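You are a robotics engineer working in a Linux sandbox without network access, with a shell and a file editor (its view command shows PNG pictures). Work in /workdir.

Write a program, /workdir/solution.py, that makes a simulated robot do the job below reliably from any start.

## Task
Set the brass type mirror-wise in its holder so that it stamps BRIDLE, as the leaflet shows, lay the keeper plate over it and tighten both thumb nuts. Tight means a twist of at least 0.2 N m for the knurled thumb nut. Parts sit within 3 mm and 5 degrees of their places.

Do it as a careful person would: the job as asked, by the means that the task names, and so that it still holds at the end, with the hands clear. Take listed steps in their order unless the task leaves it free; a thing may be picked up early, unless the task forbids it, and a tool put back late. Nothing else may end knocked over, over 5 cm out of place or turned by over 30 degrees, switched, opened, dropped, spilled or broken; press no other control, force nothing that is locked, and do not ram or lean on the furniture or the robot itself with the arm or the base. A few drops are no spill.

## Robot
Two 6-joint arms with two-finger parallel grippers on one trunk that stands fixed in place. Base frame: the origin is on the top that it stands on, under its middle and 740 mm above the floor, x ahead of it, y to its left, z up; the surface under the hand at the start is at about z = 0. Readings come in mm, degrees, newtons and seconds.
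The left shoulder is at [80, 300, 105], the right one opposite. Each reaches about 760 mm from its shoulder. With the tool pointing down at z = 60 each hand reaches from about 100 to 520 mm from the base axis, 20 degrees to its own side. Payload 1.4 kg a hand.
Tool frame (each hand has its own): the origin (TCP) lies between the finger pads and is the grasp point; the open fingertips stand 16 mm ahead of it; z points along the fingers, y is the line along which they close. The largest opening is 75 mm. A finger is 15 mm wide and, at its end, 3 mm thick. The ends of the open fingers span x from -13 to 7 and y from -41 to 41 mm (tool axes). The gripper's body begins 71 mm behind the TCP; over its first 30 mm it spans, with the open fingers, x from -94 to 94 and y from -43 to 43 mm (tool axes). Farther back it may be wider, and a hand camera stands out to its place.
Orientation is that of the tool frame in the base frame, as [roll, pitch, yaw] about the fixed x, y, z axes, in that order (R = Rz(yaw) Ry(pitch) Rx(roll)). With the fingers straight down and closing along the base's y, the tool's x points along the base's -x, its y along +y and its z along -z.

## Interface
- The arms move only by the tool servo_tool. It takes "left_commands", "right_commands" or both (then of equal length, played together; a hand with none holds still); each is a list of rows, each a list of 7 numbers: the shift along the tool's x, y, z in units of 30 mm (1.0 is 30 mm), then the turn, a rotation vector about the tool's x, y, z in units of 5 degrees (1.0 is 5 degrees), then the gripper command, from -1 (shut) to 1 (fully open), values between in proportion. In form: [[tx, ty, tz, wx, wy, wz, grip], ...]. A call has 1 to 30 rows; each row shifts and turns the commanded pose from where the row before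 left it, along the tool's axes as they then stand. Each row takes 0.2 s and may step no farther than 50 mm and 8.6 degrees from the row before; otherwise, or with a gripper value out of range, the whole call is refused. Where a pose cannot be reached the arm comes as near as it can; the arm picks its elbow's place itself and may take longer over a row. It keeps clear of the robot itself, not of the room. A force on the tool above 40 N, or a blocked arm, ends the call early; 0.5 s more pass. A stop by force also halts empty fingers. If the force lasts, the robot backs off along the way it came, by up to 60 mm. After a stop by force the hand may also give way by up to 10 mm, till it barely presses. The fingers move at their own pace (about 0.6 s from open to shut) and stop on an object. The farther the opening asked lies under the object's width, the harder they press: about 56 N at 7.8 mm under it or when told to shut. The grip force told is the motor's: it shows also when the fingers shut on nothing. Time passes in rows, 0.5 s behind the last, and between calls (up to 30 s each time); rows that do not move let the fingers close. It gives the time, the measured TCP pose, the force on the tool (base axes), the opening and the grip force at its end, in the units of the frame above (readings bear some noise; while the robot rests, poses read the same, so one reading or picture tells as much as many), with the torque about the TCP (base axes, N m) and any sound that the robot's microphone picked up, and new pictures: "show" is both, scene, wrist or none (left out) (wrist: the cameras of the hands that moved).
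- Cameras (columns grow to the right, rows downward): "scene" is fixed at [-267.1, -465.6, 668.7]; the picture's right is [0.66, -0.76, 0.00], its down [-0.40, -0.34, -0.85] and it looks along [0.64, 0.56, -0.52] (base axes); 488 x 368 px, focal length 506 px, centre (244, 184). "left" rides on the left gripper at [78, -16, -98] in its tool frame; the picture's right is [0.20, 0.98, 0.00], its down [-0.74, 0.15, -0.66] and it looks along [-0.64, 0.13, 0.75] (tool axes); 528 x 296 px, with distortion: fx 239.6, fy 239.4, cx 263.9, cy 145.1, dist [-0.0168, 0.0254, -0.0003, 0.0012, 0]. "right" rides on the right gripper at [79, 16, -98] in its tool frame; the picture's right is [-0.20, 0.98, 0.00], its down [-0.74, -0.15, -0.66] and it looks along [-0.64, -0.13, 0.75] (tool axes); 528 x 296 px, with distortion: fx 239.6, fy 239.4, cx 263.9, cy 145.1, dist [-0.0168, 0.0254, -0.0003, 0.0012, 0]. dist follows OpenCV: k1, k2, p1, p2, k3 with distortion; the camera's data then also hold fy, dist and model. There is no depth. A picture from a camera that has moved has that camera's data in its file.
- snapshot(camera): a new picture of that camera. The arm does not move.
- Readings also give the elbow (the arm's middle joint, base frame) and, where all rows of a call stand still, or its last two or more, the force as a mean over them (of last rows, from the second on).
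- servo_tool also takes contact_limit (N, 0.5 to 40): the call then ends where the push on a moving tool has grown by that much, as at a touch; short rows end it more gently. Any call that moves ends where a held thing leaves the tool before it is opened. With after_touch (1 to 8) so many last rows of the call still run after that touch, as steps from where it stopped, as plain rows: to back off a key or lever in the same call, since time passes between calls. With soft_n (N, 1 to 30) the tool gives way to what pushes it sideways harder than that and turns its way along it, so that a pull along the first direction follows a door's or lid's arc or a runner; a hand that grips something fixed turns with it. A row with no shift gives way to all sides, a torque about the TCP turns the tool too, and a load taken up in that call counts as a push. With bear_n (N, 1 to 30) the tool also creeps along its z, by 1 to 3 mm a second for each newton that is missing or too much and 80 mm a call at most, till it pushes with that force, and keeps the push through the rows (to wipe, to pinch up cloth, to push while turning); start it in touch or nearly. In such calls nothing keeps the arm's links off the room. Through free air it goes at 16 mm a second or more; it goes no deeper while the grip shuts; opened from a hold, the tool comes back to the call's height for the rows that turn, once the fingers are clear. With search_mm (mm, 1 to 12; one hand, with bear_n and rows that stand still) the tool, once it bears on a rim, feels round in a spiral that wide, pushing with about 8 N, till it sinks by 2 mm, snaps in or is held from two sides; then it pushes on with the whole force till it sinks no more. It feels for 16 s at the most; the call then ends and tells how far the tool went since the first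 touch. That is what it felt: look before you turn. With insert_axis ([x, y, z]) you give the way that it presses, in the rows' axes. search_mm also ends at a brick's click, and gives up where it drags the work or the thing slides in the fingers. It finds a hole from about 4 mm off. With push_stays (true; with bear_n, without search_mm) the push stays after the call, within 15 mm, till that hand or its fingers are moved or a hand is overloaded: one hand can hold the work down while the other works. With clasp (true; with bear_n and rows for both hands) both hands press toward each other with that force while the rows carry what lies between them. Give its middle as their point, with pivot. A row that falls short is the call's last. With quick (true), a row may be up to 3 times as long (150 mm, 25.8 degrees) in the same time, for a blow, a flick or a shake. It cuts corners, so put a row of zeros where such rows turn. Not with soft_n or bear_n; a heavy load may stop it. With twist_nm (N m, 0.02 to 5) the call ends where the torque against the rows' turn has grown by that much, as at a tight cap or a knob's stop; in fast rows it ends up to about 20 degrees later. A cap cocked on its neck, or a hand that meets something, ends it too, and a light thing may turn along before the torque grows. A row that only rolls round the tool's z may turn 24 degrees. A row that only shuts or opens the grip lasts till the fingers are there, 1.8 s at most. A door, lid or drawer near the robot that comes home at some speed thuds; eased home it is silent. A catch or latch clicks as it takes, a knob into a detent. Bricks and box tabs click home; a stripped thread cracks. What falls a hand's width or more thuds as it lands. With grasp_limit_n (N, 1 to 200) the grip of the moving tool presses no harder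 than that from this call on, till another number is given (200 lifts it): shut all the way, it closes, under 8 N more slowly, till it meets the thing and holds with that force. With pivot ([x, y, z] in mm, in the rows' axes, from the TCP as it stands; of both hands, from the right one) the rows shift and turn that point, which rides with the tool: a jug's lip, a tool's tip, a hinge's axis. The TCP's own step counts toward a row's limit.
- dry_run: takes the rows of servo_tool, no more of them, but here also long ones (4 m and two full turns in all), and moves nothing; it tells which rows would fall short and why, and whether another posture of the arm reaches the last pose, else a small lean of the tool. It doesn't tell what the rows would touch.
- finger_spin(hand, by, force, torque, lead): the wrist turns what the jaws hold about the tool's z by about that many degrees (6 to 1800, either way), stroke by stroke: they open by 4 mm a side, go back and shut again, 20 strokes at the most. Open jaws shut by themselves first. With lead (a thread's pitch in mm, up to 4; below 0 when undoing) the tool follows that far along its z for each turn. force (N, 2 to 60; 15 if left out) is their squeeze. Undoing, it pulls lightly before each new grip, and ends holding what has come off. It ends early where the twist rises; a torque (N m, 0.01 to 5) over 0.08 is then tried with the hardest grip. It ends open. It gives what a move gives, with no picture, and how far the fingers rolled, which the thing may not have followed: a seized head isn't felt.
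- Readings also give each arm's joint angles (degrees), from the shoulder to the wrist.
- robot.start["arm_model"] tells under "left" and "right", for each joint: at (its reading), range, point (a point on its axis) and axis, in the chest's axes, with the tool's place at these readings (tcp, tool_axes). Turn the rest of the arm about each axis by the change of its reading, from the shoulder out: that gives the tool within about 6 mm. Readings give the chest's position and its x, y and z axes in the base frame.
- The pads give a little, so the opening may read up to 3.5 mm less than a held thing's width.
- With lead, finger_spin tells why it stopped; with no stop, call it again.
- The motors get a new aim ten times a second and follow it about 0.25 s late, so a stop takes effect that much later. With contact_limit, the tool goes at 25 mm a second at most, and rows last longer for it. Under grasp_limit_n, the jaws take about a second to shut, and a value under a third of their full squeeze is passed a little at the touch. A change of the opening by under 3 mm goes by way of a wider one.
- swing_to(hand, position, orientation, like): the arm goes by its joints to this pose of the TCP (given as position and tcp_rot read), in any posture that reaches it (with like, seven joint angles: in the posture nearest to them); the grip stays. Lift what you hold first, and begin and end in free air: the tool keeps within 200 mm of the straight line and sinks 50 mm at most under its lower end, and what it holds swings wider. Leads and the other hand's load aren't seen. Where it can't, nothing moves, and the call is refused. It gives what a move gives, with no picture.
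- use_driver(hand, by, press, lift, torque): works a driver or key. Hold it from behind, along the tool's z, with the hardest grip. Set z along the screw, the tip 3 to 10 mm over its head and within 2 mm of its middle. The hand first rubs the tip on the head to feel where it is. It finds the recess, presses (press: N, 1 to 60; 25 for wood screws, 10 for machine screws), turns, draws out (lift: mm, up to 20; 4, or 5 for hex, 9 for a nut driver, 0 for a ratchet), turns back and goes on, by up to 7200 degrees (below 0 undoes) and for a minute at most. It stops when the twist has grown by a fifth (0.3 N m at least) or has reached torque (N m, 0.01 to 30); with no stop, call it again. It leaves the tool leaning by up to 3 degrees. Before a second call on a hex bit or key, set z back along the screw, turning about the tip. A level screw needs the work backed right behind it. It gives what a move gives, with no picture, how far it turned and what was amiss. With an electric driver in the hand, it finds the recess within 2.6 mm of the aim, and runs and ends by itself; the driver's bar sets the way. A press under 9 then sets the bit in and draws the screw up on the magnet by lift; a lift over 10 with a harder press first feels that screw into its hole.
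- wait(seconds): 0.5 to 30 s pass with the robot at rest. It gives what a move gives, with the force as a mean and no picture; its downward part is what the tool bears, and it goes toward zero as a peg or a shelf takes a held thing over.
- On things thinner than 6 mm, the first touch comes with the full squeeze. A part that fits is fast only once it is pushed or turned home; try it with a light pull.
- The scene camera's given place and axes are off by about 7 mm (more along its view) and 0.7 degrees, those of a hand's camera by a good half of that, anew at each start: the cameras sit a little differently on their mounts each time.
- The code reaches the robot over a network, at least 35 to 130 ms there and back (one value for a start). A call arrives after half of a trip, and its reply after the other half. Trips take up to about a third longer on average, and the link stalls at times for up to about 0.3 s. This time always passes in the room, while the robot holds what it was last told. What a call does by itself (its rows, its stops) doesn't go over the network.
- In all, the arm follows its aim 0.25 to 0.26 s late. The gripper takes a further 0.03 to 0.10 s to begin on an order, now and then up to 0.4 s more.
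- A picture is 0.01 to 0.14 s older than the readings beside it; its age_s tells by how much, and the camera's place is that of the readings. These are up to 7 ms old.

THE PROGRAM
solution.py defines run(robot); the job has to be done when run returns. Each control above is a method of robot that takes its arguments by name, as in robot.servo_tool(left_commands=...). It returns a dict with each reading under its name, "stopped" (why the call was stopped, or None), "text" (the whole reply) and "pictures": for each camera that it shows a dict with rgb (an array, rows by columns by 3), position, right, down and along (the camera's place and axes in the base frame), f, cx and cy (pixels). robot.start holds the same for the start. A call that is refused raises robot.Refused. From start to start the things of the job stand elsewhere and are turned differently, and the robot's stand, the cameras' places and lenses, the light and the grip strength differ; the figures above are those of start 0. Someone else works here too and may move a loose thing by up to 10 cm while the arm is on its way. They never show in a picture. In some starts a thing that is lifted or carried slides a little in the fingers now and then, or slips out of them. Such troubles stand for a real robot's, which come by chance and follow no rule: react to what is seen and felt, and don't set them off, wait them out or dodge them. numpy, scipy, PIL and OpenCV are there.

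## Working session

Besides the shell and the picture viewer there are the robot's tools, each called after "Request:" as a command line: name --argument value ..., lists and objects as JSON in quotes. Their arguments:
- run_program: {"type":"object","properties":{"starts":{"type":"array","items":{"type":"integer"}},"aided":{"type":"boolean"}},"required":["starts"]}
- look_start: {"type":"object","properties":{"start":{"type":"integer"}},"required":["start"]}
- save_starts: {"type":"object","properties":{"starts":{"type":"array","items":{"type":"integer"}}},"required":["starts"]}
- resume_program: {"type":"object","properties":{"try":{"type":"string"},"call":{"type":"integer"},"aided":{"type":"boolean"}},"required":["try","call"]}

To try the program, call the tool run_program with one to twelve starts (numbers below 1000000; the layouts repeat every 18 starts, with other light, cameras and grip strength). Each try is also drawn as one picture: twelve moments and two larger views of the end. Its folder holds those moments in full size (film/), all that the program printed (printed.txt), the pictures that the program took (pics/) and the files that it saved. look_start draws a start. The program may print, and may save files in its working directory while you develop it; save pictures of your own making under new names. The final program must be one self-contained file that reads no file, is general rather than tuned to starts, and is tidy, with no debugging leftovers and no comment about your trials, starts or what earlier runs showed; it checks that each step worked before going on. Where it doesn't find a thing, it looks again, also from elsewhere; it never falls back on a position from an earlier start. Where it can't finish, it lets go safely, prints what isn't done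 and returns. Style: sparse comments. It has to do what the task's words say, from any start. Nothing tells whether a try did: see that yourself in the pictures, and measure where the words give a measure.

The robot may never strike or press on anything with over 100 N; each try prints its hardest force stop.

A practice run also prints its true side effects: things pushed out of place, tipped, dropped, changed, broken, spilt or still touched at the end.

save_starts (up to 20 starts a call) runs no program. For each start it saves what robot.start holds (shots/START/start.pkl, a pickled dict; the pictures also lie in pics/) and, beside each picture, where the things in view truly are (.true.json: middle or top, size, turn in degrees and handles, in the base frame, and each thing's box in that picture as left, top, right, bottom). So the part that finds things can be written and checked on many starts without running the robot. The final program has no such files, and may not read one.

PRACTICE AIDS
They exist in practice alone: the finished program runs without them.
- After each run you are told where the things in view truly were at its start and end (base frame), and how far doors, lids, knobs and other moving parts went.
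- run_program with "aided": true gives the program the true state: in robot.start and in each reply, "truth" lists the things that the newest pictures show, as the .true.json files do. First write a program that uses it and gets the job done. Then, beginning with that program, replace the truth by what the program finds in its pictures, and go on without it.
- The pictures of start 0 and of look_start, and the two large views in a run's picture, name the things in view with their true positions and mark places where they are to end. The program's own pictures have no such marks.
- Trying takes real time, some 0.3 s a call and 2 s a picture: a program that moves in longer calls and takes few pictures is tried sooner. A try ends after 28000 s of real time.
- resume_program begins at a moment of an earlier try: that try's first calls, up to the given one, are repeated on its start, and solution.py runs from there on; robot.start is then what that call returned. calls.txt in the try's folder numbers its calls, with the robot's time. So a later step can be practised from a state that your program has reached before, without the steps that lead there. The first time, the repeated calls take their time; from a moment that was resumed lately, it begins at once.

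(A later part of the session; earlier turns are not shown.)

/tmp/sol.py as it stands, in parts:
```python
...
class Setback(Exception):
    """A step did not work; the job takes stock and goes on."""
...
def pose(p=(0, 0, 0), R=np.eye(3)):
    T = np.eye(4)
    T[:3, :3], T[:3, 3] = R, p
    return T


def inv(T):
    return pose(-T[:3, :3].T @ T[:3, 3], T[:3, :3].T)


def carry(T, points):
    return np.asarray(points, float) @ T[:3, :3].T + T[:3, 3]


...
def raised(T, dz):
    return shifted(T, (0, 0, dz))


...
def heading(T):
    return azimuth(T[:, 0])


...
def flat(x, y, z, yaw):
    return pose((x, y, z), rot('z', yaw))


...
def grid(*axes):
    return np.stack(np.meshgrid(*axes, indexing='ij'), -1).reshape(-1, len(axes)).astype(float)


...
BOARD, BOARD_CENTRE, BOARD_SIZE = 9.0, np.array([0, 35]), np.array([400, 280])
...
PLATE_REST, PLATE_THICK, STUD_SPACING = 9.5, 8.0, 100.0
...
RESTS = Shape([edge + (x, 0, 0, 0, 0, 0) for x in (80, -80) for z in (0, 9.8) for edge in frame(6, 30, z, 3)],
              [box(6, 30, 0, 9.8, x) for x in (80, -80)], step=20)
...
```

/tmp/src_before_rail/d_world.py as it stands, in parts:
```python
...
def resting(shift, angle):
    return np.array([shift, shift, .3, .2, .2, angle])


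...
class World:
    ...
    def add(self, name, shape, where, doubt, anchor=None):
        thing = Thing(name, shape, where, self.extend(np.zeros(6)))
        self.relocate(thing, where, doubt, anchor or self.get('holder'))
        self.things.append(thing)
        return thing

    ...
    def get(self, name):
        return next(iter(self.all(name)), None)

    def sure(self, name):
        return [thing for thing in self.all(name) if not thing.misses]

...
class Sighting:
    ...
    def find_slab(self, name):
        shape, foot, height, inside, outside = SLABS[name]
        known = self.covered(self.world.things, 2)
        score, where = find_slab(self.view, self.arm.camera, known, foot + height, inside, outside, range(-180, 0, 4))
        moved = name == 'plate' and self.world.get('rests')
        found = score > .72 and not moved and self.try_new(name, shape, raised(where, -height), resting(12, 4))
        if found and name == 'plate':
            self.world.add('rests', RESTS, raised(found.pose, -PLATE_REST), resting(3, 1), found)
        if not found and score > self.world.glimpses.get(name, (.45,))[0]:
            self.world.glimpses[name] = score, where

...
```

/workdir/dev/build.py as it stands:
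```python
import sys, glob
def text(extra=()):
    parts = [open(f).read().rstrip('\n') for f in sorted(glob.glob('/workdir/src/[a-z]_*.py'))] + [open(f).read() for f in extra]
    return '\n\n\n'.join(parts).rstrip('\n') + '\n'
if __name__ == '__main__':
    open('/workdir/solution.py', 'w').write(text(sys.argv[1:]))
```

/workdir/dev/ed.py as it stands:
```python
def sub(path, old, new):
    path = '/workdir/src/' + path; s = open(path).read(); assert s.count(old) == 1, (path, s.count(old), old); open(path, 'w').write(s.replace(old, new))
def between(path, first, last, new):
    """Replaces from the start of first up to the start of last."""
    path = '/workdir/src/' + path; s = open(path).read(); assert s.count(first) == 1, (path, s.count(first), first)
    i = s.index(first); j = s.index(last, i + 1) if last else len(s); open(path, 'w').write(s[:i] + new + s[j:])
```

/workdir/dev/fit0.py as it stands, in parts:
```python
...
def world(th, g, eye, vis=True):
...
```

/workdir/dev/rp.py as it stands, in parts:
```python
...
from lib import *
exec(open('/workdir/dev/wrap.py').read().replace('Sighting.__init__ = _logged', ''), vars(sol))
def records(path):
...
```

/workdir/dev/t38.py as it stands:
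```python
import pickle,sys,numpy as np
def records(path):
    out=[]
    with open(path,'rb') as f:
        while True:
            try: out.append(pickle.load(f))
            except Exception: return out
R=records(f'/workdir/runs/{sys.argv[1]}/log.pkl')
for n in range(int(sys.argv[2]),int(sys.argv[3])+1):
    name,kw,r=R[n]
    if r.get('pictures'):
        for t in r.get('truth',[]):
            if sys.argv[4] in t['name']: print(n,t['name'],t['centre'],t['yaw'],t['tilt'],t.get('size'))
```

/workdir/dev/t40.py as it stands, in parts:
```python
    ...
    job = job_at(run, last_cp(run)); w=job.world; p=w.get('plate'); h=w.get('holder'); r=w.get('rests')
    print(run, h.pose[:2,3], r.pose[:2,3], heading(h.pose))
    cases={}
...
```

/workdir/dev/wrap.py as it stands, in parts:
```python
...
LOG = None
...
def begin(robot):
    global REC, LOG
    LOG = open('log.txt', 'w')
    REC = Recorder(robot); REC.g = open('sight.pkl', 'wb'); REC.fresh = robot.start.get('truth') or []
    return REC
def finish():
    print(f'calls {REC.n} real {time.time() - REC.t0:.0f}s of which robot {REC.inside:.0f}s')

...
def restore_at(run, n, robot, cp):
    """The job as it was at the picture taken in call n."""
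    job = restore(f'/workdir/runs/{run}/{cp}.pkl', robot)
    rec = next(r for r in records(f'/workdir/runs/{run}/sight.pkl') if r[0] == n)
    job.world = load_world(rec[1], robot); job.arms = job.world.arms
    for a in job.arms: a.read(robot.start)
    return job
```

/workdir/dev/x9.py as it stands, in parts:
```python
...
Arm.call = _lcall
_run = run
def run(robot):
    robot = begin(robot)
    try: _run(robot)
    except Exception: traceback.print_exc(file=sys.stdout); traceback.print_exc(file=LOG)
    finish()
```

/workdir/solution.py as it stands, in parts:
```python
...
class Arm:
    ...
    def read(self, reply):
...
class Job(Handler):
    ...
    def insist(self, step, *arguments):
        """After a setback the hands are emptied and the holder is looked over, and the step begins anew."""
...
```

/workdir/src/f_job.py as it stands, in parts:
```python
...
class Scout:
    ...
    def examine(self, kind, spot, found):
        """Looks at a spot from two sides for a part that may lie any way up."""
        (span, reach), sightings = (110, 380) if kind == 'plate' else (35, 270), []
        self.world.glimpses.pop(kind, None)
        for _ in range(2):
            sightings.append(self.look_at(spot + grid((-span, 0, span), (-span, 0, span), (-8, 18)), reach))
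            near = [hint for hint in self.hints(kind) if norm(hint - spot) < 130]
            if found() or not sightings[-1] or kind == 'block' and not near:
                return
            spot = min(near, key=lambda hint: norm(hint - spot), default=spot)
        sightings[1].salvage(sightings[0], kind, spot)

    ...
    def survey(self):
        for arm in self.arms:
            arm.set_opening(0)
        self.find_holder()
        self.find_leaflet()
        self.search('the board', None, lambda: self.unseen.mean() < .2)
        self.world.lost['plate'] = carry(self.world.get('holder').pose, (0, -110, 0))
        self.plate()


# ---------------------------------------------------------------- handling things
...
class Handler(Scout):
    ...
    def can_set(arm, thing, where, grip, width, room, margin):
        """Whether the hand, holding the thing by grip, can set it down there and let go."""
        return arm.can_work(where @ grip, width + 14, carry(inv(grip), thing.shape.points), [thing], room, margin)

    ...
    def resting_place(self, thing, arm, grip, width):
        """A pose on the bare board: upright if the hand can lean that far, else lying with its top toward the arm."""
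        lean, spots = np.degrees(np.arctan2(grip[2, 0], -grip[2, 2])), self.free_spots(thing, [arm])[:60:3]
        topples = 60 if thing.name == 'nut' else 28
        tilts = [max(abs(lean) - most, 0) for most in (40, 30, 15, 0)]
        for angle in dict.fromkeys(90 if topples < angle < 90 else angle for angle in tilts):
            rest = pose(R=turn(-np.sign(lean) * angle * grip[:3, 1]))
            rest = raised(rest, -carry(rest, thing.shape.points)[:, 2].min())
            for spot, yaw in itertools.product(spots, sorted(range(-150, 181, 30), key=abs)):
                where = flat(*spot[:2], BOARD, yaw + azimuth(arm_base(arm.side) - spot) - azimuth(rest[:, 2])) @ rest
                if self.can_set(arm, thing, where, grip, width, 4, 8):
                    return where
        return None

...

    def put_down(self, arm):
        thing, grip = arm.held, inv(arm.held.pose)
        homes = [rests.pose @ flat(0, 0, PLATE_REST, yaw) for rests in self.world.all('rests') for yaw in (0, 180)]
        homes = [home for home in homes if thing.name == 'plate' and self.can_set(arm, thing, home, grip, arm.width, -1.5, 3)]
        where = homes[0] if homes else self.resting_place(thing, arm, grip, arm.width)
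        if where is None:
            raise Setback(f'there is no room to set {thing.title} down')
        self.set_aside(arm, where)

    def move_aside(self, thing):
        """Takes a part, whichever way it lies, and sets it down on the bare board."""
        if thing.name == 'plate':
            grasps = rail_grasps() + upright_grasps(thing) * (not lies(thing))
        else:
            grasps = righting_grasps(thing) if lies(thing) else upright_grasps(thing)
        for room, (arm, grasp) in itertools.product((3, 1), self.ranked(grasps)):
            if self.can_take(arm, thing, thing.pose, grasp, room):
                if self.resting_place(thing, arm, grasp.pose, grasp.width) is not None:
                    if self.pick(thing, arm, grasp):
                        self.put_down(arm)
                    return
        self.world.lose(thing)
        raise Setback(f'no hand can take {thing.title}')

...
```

```bash
cd /workdir/runs; for s in 113 109; do head -18 020_start$s/log.txt | cut -c1-220; done; cd ../dev; python3 rp.py 020_start113 3 1 1-12
```

```text
  [0] pic 1 l 0.5s 
  [0] pic 2 r 0.9s 
==== [0] survey () t=1
  [5] pic 3 r 1.0s holder -17.0,2.4,-0.5,-0 | leaflet@569,102,-96 | nut -16.9,2.0,-0.2,0 | nut -14.6,5.5,-0.2,0 hints b443,324 b530,260
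  [7] pic 4 r 0.5s E -12.4,-8.0,-0.1,-0 hints b443,324 b530,260 b276,-226
  [10] pic 5 l 0.3s R 6.6,0.9,-0.4,2 hints b443,324 b530,260 b276,-226
  [12] pic 6 l 0.5s leaflet@571,95,-93 | R -1.5,8.7,-1.7,-0 | D -3.5,9.3,-0.1,-1 | T -2.6,8.5,-0.1,-0 hints b276,-226 b323,392
  [14] pic 7 l 0.6s H 2.4,3.4,-0.1,1 hints b276,-226 b323,392 b466,-302
  [17] pic 8 r 0.6s H 0.1,2.7,-0.1,0 | B -1.0,2.9,-0.1,-1 | L 1.0,2.2,-0.2,-0 hints b323,392
  [19] pic 9 r 2.9s holder -10.1,0.9,-0.5,1 | leaflet@575,97,-91 | I -7.3,1.2,-0.1,0 hints b323,392
  [22] pic 10 l 1.4s nut -5.9,7.4,-0.3,0 | T -5.7,7.8,-0.2,0 | P -7.7,4.5,-0.1,1
[22] examine plate [347.23  87.97  24.  ]
  [24] pic 11 l 0.7s holder -7.1,2.4,-0.4,0 | nut -7.0,1.5,-0.2,0 | E -6.6,-0.6,-0.1,-0 | R -7.7,1.9,-1.6,1 | P -8.7,3.3,-0.2,1
  [26] pic 12 l 0.4s holder -6.3,2.4,-0.4,0 | nut -6.2,1.5,-0.2,0 | E -6.5,0.0,-0.1,-0 | R -8.2,1.6,-0.8,1
[26] salvage plate [347.23  87.97  24.  ]
   (salvage computed 9s)
   (examine computed 11s)
== checkpoint 26 survey ()
  [0] pic 1 l 0.6s 
  [0] pic 2 r 0.8s 
==== [0] survey () t=1
  [5] pic 3 r 1.8s holder 1.3,6.1,-0.5,-3 | leaflet@534,147,-94 | nut -4.5,9.1,-0.2,0 hints b453,-95 b495,263
  [7] pic 4 r 3.4s holder -0.4,7.1,-0.5,-1 | nut -3.2,6.8,-0.2,0 hints b453,-95 b495,263 b261,-162 b331,-133
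  [9] pic 5 r 1.2s B 0.2,3.4,-0.1,-1 | L 1.1,5.5,-0.1,-2 | H 0.2,6.5,-0.1,-0 hints b495,263 b462,-103
  [12] pic 6 l 1.1s D -1.7,5.4,0.2,-4 | R 2.9,-21.3,-0.1,-6 | P 2.4,0.0,-0.1,-5 hints b495,263 b462,-103
  [14] pic 7 l 0.9s  hints b495,263 b462,-103
  [17] pic 8 r 0.5s L 1.1,5.5,-0.1,-2 | H 0.3,6.6,-0.1,-1 hints b495,263 b462,-103
  [20] pic 9 l 0.7s holder -0.1,7.9,-0.5,-2 | nut -1.3,-32.7,-0.2,0 hints b495,263 b462,-103 b421,342 b484,224
[20] examine plate [305.   146.98  24.  ]
  [22] pic 10 l 0.6s holder 0.2,7.5,-0.6,-2 | leaflet@533,149,-93 | nut -9.3,-18.7,-0.2,0 | nut -1.9,-30.6,-0.2,0 | E 4.3,-32.1,-0.1,-5 hints b495,263 b462,-103 b421,342
  [24] pic 11 l 0.7s holder -0.1,7.9,-0.6,-2 | leaflet@533,150,-92 | nut -8.8,-19.6,-0.1,0 hints b495,263 b462,-103 b421,342
[24] salvage plate [305.   146.98  24.  ]
   (salvage computed 8s)
   (examine computed 9s)
== checkpoint 24 survey ()
     true [415.0, 135.0, 28.0] -90.0 [('nut', -13.0, 66.0, 15.0, -114.0, 0)]
1 
2 
3 holder -3.5,0.1,-0.5,-0 | leaflet@564,92,-96 | nut -3.1,-0.4,-0.2,0 | nut -2.0,2.1,-0.2,0 hints b456,318 b538,253
4 E -11.9,-7.2,-0.1,-0 hints b443,324 b530,260 b276,-226
5 R 2.5,-0.4,-0.4,1 hints b443,324 b530,260 b276,-226
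6 leaflet@571,95,-94 | R -0.8,8.7,-1.6,-0 | D -2.5,8.9,-0.2,-1 | T -1.7,8.3,-0.1,-0 hints b276,-226 b323,392
7 H 2.0,2.9,-0.2,1 hints b276,-226 b323,392 b466,-302
8 H 0.2,2.6,-0.1,0 | B -0.9,2.8,-0.2,-1 | L 1.1,2.1,-0.2,-0 hints b323,392
9 holder -9.9,0.7,-0.5,1 | leaflet@575,97,-91 | I -6.9,1.0,-0.2,-0 hints b323,392
10 nut -5.9,7.4,-0.3,0 | T -5.7,7.8,-0.2,0 | P -7.7,4.5,-0.1,1
11 holder -7.1,2.4,-0.4,0 | nut -7.0,1.5,-0.2,0 | E -6.6,-0.6,-0.1,-0 | R -7.7,1.9,-1.6,1 | P -8.7,3.3,-0.2,1
12 holder -6.3,2.4,-0.4,0 | nut -6.2,1.5,-0.2,0 | E -6.5,0.0,-0.1,-0 | R -8.2,1.6,-0.8,1
```

View /tmp/m.png

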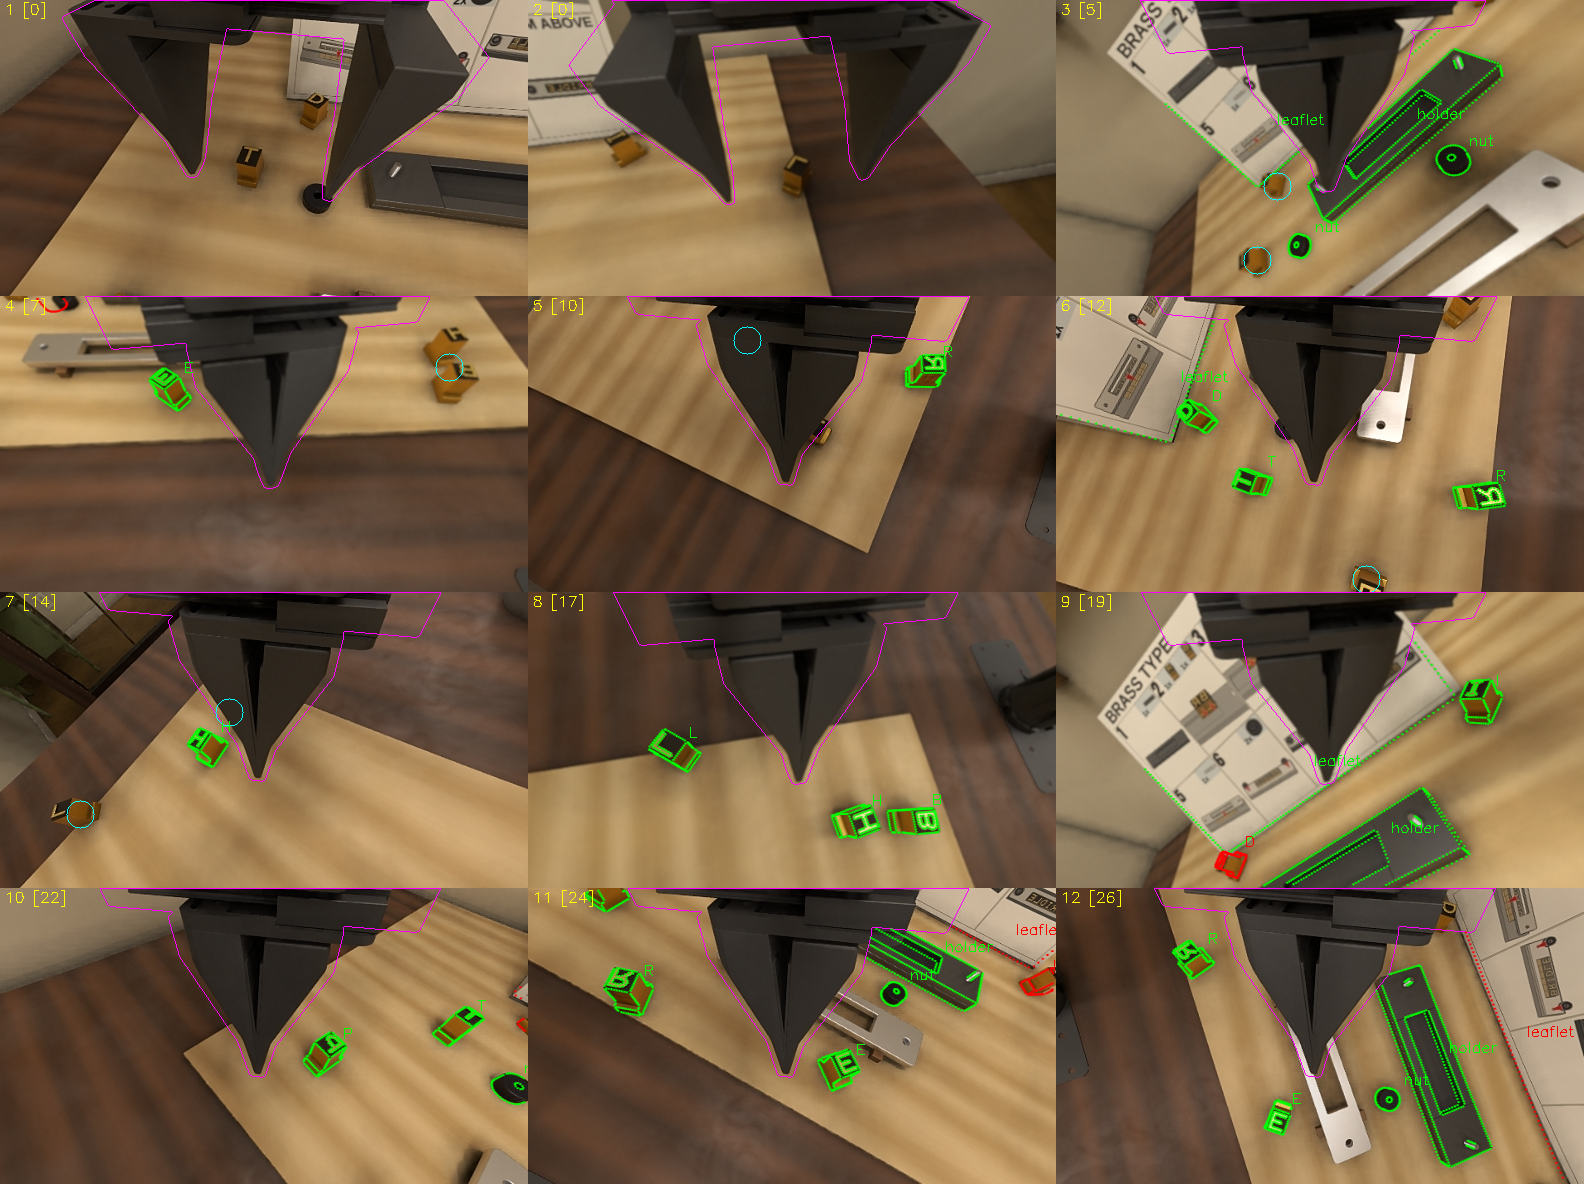

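```bash
cd /workdir/dev; cat > /tmp/e2.py <<'E'
import sys; sys.path.insert(0,'/workdir/dev')
from ed import *
sub('d_world.py', '''        if found and name == 'plate':
            self.world.add('rests', RESTS, raised(found.pose, -PLATE_REST), resting(3, 1), found)
''', '')
sub('f_job.py', '''        self.world.lost['plate'] = carry(self.world.get('holder').pose, (0, -110, 0))
        self.plate()
''', '''        self.world.lost['plate'] = carry(self.world.get('holder').pose, (0, -110, 0))
        plate = self.plate()
        self.world.add('rests', RESTS, flat(*plate.pose[:2, 3], BOARD, heading(plate.pose)), resting(3, 1), plate)
''')
sub('f_job.py', '''        (span, reach), sightings = (110, 380) if kind == 'plate' else (35, 270), []
''', '''        (span, reach), sightings = (110, 380) if kind == 'plate' else (35, 270), []
''')
sub('f_job.py', "grid((-span, 0, span), (-span, 0, span), (-8, 18))", "grid((-35, 0, 35), (-span, 0, span), (-8, 18))")
sub('f_job.py', '''        """A pose on the bare board: upright if the hand can lean that far, else lying with its top toward the arm."""
        lean,''', '''        """The plate's rests or the bare board: upright if the hand can lean that far, else with its top toward the arm."""
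        for rests, yaw in itertools.product(self.world.sure('rests') * (thing.name == 'plate'), (0, 180)):
            if self.can_set(arm, thing, rests.pose @ flat(0, 0, PLATE_REST, yaw), grip, width, -1.5, 3):
                return rests.pose @ flat(0, 0, PLATE_REST, yaw)
        lean,''')
between('f_job.py', "    def put_down(self, arm):", "        if where is None:\n            raise Setback(f'there is no room", '''    def put_down(self, arm):
        thing = arm.held
        where = self.resting_place(thing, arm, inv(thing.pose), arm.width)
''')
sub('f_job.py', '"""Takes a part, whichever way it lies, and sets it down on the bare board."""', '"""Takes a part, whichever way it lies, and sets it down where there is room."""')
E
python3 /tmp/e2.py; sed -i "s/^    print(run, h.pose\[:2,3\], r.pose/    if r is None: continue\n    print(run, h.pose[:2,3], r.pose/" t40.py; python3 t40.py 020_start105 020_start108 020_start111 020_start115 | cut -c1-40,120-; grep -n "def find_slab" -A12 ../src/d_world.py
```

```text
020_start105 [465.19  92.55] [335.33 145
   flat at holder - 20 [('l', 10, np.flost 3 0s
   flat 6 off - 20 [('l', 10, np.float64 0s
   flat at rests direct 49 [('l', 0, np. 1s
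   lean on rests - 32 [('l', 10, np.floa 3 0s
   lean on holder - 32 [('l', 20, np.flost 3 0s
   on holder+type - 22 [('l', 20, np.flost 3 0s
   on type direct 30 [('l', 20, np.float
   on type 2 direct 19 [('l', 20, np.int
   on studs direct 1 [('l', 20, np.int64
   behind holder - 0 [] rest 0 0s
020_start108 [415.07 136.33] [284.42 185
   flat at holder - 26 [('l', 10, np.flost 3 1s
   flat 6 off - 26 [('l', 10, np.float64 1s
   flat at rests direct 62 [('l', 0, np.
   lean on rests - 48 [('l', 10, np.floa3 1s
   lean on holder - 37 [('l', 10, np.flost 3 1s
   on holder+type - 31 [('l', 10, np.flost 3 0s
   on type direct 52 [('l', 0, np.int64(
   on type 2 direct 40 [('l', 0, np.int6
   on studs direct 7 [('l', 0, np.int64(
   behind holder - 14 [('l', 10, np.floa 0s
020_start111 [421.69 142.15] [292.13 193
   flat at holder - 26 [('l', 10, np.flost 3 1s
   flat 6 off - 26 [('l', 10, np.float64 1s
   flat at rests direct 60 [('l', 0, np.
   lean on rests - 47 [('l', 10, np.floa 3 1s
   lean on holder - 37 [('l', 10, np.flost 3 1s
   on holder+type - 29 [('l', 10, np.flost 3 1s
   on type direct 49 [('l', 0, np.int64(
   on type 2 direct 42 [('l', 0, np.int6
   on studs direct 6 [('l', 0, np.int64(
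   behind holder - 8 [('l', 10, np.float0s
020_start115 [462.94  90.06] [332.41 138
   flat at holder - 20 [('l', 10, np.flost 3 1s
   flat 6 off - 22 [('l', 10, np.float64 1s
   flat at rests direct 48 [('l', 0, np.1s
   lean on rests - 36 [('l', 10, np.floa 3 1s
   lean on holder - 28 [('l', 10, np.flost 3 0s
   on holder+type - 25 [('l', 10, np.flost 3 0s
   on type direct 31 [('l', 10, np.int64
   on type 2 direct 20 [('l', 10, np.int
   on studs direct 4 [('l', 10, np.int64
   behind holder - 3 [('l', 30, np.float0s
311:    def find_slab(self, name):
312-        shape, foot, height, inside, outside = SLABS[name]
313-        known = self.covered(self.world.things, 2)
314-        score, where = find_slab(self.view, self.arm.camera, known, foot + height, inside, outside, range(-180, 0, 4))
315-        moved = name == 'plate' and self.world.get('rests')
316-        found = score > .72 and not moved and self.try_new(name, shape, raised(where, -height), resting(12, 4))
317-        if not found and score > self.world.glimpses.get(name, (.45,))[0]:
318-            self.world.glimpses[name] = score, where
319-
320-    def find_leaflet(self):
321-        for end in (1, -1):
322-            def mirrored(patches):
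323-                return [(*sorted((end * x0, end * x1)), y0, y1) for x0, x1, y0, y1 in patches]
```

```bash
cd /workdir/dev; ls x*.py; grep -l restore_at x*.py | head; tail -12 x8.py; grep -n "" ../runs/020_start105/calls.txt | sed -n 365,372p | cut -c1-150
```

```text
x1.py
x2.py
x3.py
x4.py
x5.py
x6.py
x7.py
x8.py
x9.py
x6.py
        if not in_range(q, 2): continue
        poses = [arm.aim] + [forward(arm.q + (q - arm.q) * s, 1) for s in (.25, .5, .75, 1)]
        for k in range(26):
            T = shifted(far, -way * 10 * (k + 1))
            if not in_range(inverse(T, 1), 0): break
            poses.append(T)
        rows = [[*map(float, twist_of(inv(a) @ b) / (30, 30, 30, 5, 5, 5)), 1.0 if i % 3 == 0 else 0.] for a, b in zip(poses, poses[1:])]
        try: r = robot.dry_run(left_commands=rows)
        except robot.Refused as e: print('refused', e); continue
        out.append((poses, rows[0][6], {k: v for k, v in r.items() if k != 'pictures'}))
        if len(out) < 5: print(r)
    import pickle; pickle.dump(out, open('dry.pkl', 'wb')); print(len(out))
365:365 654.8 s servo_tool
366:366 655.6 s servo_tool
367:367 664.8 s servo_tool
368:368 665.5 s servo_tool
369:369 668.2 s servo_tool
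370:370 669.0 s servo_tool
371:371 679.9 s servo_tool
372:372 680.6 s servo_tool
```

```bash
cd /workdir/dev; python3 - <<'E'
s=open('x9.py').read()
s=s[:s.index('_run = run')]
s+='''def run(robot):
    robot = begin(robot)
    try:
        job = restore_at('020_start105', 372, robot, 'cp349')
        job.world.lost.pop('plate', None); job.world.fallen = None
        job.insist(job.lay_plate)
    except Exception: traceback.print_exc(file=sys.stdout); traceback.print_exc(file=LOG)
    finish()
'''
open('x10.py','w').write(s)
E
cd ..; python3 dev/build.py dev/wrap.py dev/x10.py; python3 -c "import ast;ast.parse(open('solution.py').read())"
```

```text
(no output)
```

Request:
resume_program --try "020_start105" --call 372 --aided true

```text
start 105: the program ran to its end; ended at 736 s after 42 calls; force stops 0; side effects: none; picture: runs/021_start105/film.png
truly, at the start (base frame, mm): brass letter b block middle [455.0, -140.0, 26.0], turned 31.0 degrees; brass letter r block middle [268.0, 391.0, 26.0], turned 173.0 degrees; brass letter i block middle [452.0, -296.0, 26.0], turned -57.0 degrees; brass letter d block middle [417.0, 336.0, 26.0], turned -4.0 degrees; brass letter l block middle [379.0, -286.0, 26.0], turned 37.0 degrees; brass letter e block middle [521.0, 358.0, 26.0], turned -166.0 degrees; slotted keeper plate middle [335.0, 135.0, 23.0], turned -90.0 degrees; knurled thumb nut middle [424.0, 428.0, 15.0], turned -132.0 degrees; knurled thumb nut middle [320.0, -168.0, 15.0], turned -128.0 degrees; brass letter t block middle [460.0, 320.0, 26.0], turned -97.0 degrees; brass letter h block middle [320.0, -220.0, 26.0], turned -84.0 degrees; brass letter p block middle [320.0, 390.0, 26.0], turned -95.0 degrees; steel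 type holder middle [465.0, 85.0, 28.0], turned -90.0 degrees; brass type work board middle [500.0, 85.0, 10.0], turned -90.0 degrees; brass type leaflet middle [679.0, 85.0, 142.0], turned -90.0 degrees
truly, at the end (base frame, mm): brass letter b block middle [465.0, 34.0, 36.0], turned -90.0 degrees; brass letter r block middle [465.0, 54.0, 36.0], turned -90.0 degrees; brass letter i block middle [466.0, 74.0, 36.0], turned 90.0 degrees; brass letter d block middle [465.0, 94.0, 36.0], turned -90.0 degrees; brass letter l block middle [465.0, 114.0, 36.0], turned -90.0 degrees; brass letter e block middle [465.0, 136.0, 36.0], turned -90.0 degrees; slotted keeper plate middle [466.0, 84.0, 33.0], turned -90.0 degrees; knurled thumb nut middle [424.0, 428.0, 15.0], turned -132.0 degrees; steel type holder middle [465.0, 85.0, 28.0], turned -90.0 degrees; brass type work board middle [500.0, 85.0, 10.0], turned -90.0 degrees; brass type leaflet middle [679.0, 85.0, 142.0], turned -90.0 degrees; brass letter h block middle [320.0, -220.0, 26.0], turned -84.0 degrees; brass letter t block middle [460.0, 320.0, 26.0], turned -97.0 degrees; brass letter p block middle [319.0, 391.0, 26.0], turned -94.0 degrees
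[42] calls 42 real 134s of which robot 130s
```

```bash
cd /workdir/runs; sed 's/| [BRIDLEHPT] [-0-9.,]* //g' 021_start105/log.txt | cut -c1-190; python3 ../dev/t38.py 021_start105 0 42 plate
```

```text
==== [0] lay_plate () t=0
[0] check_row 
  [2] pic 77 l 0.4s holder 0.3,7.7,-0.8,-1 | leaflet@582,91,-91 hints b325,-213
[2] move_aside plate [385.77 130.37  18.14] tilt 12
[2] pick plate left at [384.94 130.46] grasp [0. 0. 0.] cost 10.0
  [4] pic 78 l 0.3s holder 0.3,7.8,-0.8,-1 | rests@335,145,-91 | plate 0.5,9.5,-1.8,-1 hints b325,-213
    [5] move [-3.39  2.62  5.21 -0.09  0.12 -0.45] -> [-0.36 -0.01 -1.16 -0.04  0.27  0.16] F [ 1.1 -1.8  0. ] 
    [6] move [ -0.36  -0.01 -41.65  -0.04   0.27   0.16] -> [ 2.57 -1.82 -4.39 -0.17 -0.05  0.15] F [-1.1 -0.1  0.3] {'contact_limit': 22}
    [7] move [ 2.57 -1.82 -9.39 -0.17 -0.05  0.15] -> [ 0.87 -0.04  0.88 -0.27 -0.17  0.14] F [ 0.6 -0.5  0.3] 
    [9] move [ 0.    0.   47.63  0.    0.    0.  ] -> [ 0.44 -0.51  9.35 -0.45 -0.64  0.05] F [ 0.2 -0.3 -2.6] 
    [10] move [0.   0.   9.65 0.   0.   0.  ] -> [-0.37 -0.94  0.49 -0.01 -0.09 -0.1 ] F [-1.   1.9 -2.1] 
[10] set_aside [335.24 145.38] -91
  [12] pic 79 l 0.7s holder 0.3,7.8,-0.8,-1 | leaflet@582,91,-91 | plate* 0.9,10.8,-1.1,-1 hints b325,-213
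    [13] move [  0.21   1.93 -40.58   1.85  -0.37   0.6 ] -> [ 0.37  0.21 -3.67  0.33  0.14 -0.58] F [-0.2  0.4 -1.4] {'contact_limit': 22}
    [14] move [ 0.37  0.21 -5.67  0.33  0.14 -0.58] -> [ 0.83 -0.44  0.53  0.3   0.16 -0.29] F [-0.2 -0.1 -1.4] 
    [15] move [ 0.    0.   -4.98  0.    0.    0.  ] -> [-0.33  0.07 -1.27 -0.   -0.   -0.  ] F [-0.2  0.  -0.9] {'contact_limit': 14}
    [18] move [ 0.    0.   44.54  0.    0.    0.  ] -> [-0.42  1.06  2.86 -0.08 -0.05  0.07] F [-0.5  1.4 -0.9] 
[18] choose_grasp 
[18] pick plate left at [334.58 145.74] grasp [-31.   0. 177.] cost 20.0
  [20] pic 80 l 0.2s holder 0.4,7.8,-0.8,-1 | plate -0.0,10.2,-0.6,-1 hints b325,-213
    [21] move [ -0.58  -1.31 -39.54  -0.6    0.21   0.73] -> [-0.88  0.34 -3.82 -0.06  0.45  0.27] F [0.  0.5 0.8] {'contact_limit': 22}
    [22] move [-0.88  0.34 -8.82 -0.06  0.45  0.27] -> [ 0.56  0.11  0.23  0.07 -0.04  0.05] F [-0.3 -0.3 -0.1] 
    [24] move [ 0.    0.   45.75  0.    0.    0.  ] -> [ 2.27 -1.4   7.39 -0.37 -1.25 -0.  ] F [ 0.  -0.5 -1.6] 
    [25] move [0.   0.   7.99 0.   0.   0.  ] -> [ 1.08  0.28  0.05 -0.    0.01  0.1 ] F [-0.7 -0.4 -1.2] 
  [27] pic 81 l 0.4s leaflet@582,91,-91 | rests@335,145,-91 | plate* 0.5,8.0,-1.0,-0 hints b325,-213
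    [28] move [ -3.46  -3.51 -15.39  -0.24   1.19  -0.57] -> [ 2.02 -2.1   6.32 -0.61 -0.61 -0.06] F [ 3.3 -1.  -0.8] 
    [29] move [ 2.02 -2.1   6.32 -0.61 -0.61 -0.06] -> [ 0.96 -1.12  5.16 -0.6  -0.52 -0.09] F [-3.   1.5 -2.5] 
    [30] move [ 0.96 -1.12  5.16 -0.6  -0.52 -0.09] -> [-0.66  0.07  0.71  0.04  0.07  0.2 ] F [ 0.4 -0.2 -1.6] 
  [31] pic 82 l 0.3s leaflet@582,91,-91 | rests@335,145,-91 | plate* -0.3,8.2,-1.3,-1 hints b325,-213
    [32] move [-0.08  0.2  -3.07 -0.01  0.16  0.25] -> [ 0.12  1.93 -1.8   0.41  0.25  0.17] F [ 4.7 -1.  -0.6] 
    [33] move [ 0.12  1.93 -1.8   0.41  0.25  0.17] -> [ 0.09 -0.11 -1.09  0.12  0.06  0.01] F [ 0.  -0.2 -1.5] 
    [34] move [ 0.09 -0.11 -1.09  0.12  0.06  0.01] -> [ 0.08 -0.11 -0.83  0.11 -0.03  0.04] F [ 1.7  0.4 -1.8] 
[34] work_down 
    [35] press -> plate [ 0.28  0.28 38.4 ] rot [ 0.24 -0.02  0.07] F [-2.6  0.7 -1.9] M [-0.02  0.02  0.01] 
    [36] press -> plate [-0.87  0.43 30.62] rot [ 0.15 -0.02  0.13] F [-4.4  1.  -2.4] M [-0.06 -0.06  0.04] 
    [37] press -> plate [ 1.03  0.83 24.22] rot [ 0.14 -0.03  0.02] F [-0.5 -0.5 -1.1] M [0.01 0.02 0.04] 
    [38] press -> plate [ 0.84  0.81 18.98] rot [ 0.33 -0.02 -0.01] F [0.8 0.4 1.5] M [ 0.19 -0.07  0.04] 
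    [41] move [ 0.   0.  32.6  0.   0.   0. ] -> [-2.15  0.4   1.53  0.09  0.3   0.02] F [-0.6 -0.3 -1. ] 
  [42] pic 83 l 0.7s holder 0.5,7.5,-0.9,-1 | rests@335,145,-91 | plate 0.1,7.8,-0.8,-1 hints b325,-213
== checkpoint 42 lay_plate ()
     true [465.0, 85.0, 28.0] -90.0 [('B', 51.0, 0.0, 36.0, -90.0, 0), ('R', 31.0, 0.0, 36.0, -90.0, 0), ('I', 11.0, 1.0, 36.0, 90.0, 0), ('D', -9.0, 0.0, 36.0, -90.0, 0), ('L', -29.0, 0.0, 
>>>> [42] calls 42 real 134s of which robot 130s
0 slotted keeper plate [386.0, 121.0, 19.0] -92.0 14 [232.0, 46.0, 8.0]
2 slotted keeper plate [386.0, 121.0, 19.0] -92.0 14 [232.0, 46.0, 8.0]
4 slotted keeper plate [386.0, 121.0, 19.0] -92.0 14 [232.0, 46.0, 8.0]
12 slotted keeper plate [334.0, 132.0, 70.0] -90.0 2 [232.0, 46.0, 8.0]
20 slotted keeper plate [334.0, 135.0, 23.0] -89.0 0 [232.0, 46.0, 8.0]
27 slotted keeper plate [469.0, 88.0, 78.0] -90.0 0 [232.0, 46.0, 8.0]
31 slotted keeper plate [466.0, 84.0, 62.0] -90.0 1 [232.0, 46.0, 8.0]
42 slotted keeper plate [466.0, 84.0, 33.0] -90.0 0 [232.0, 46.0, 8.0]
```

```bash
cd /workdir; python3 dev/build.py dev/wrap.py dev/x9.py
```

```text
(no output)
```

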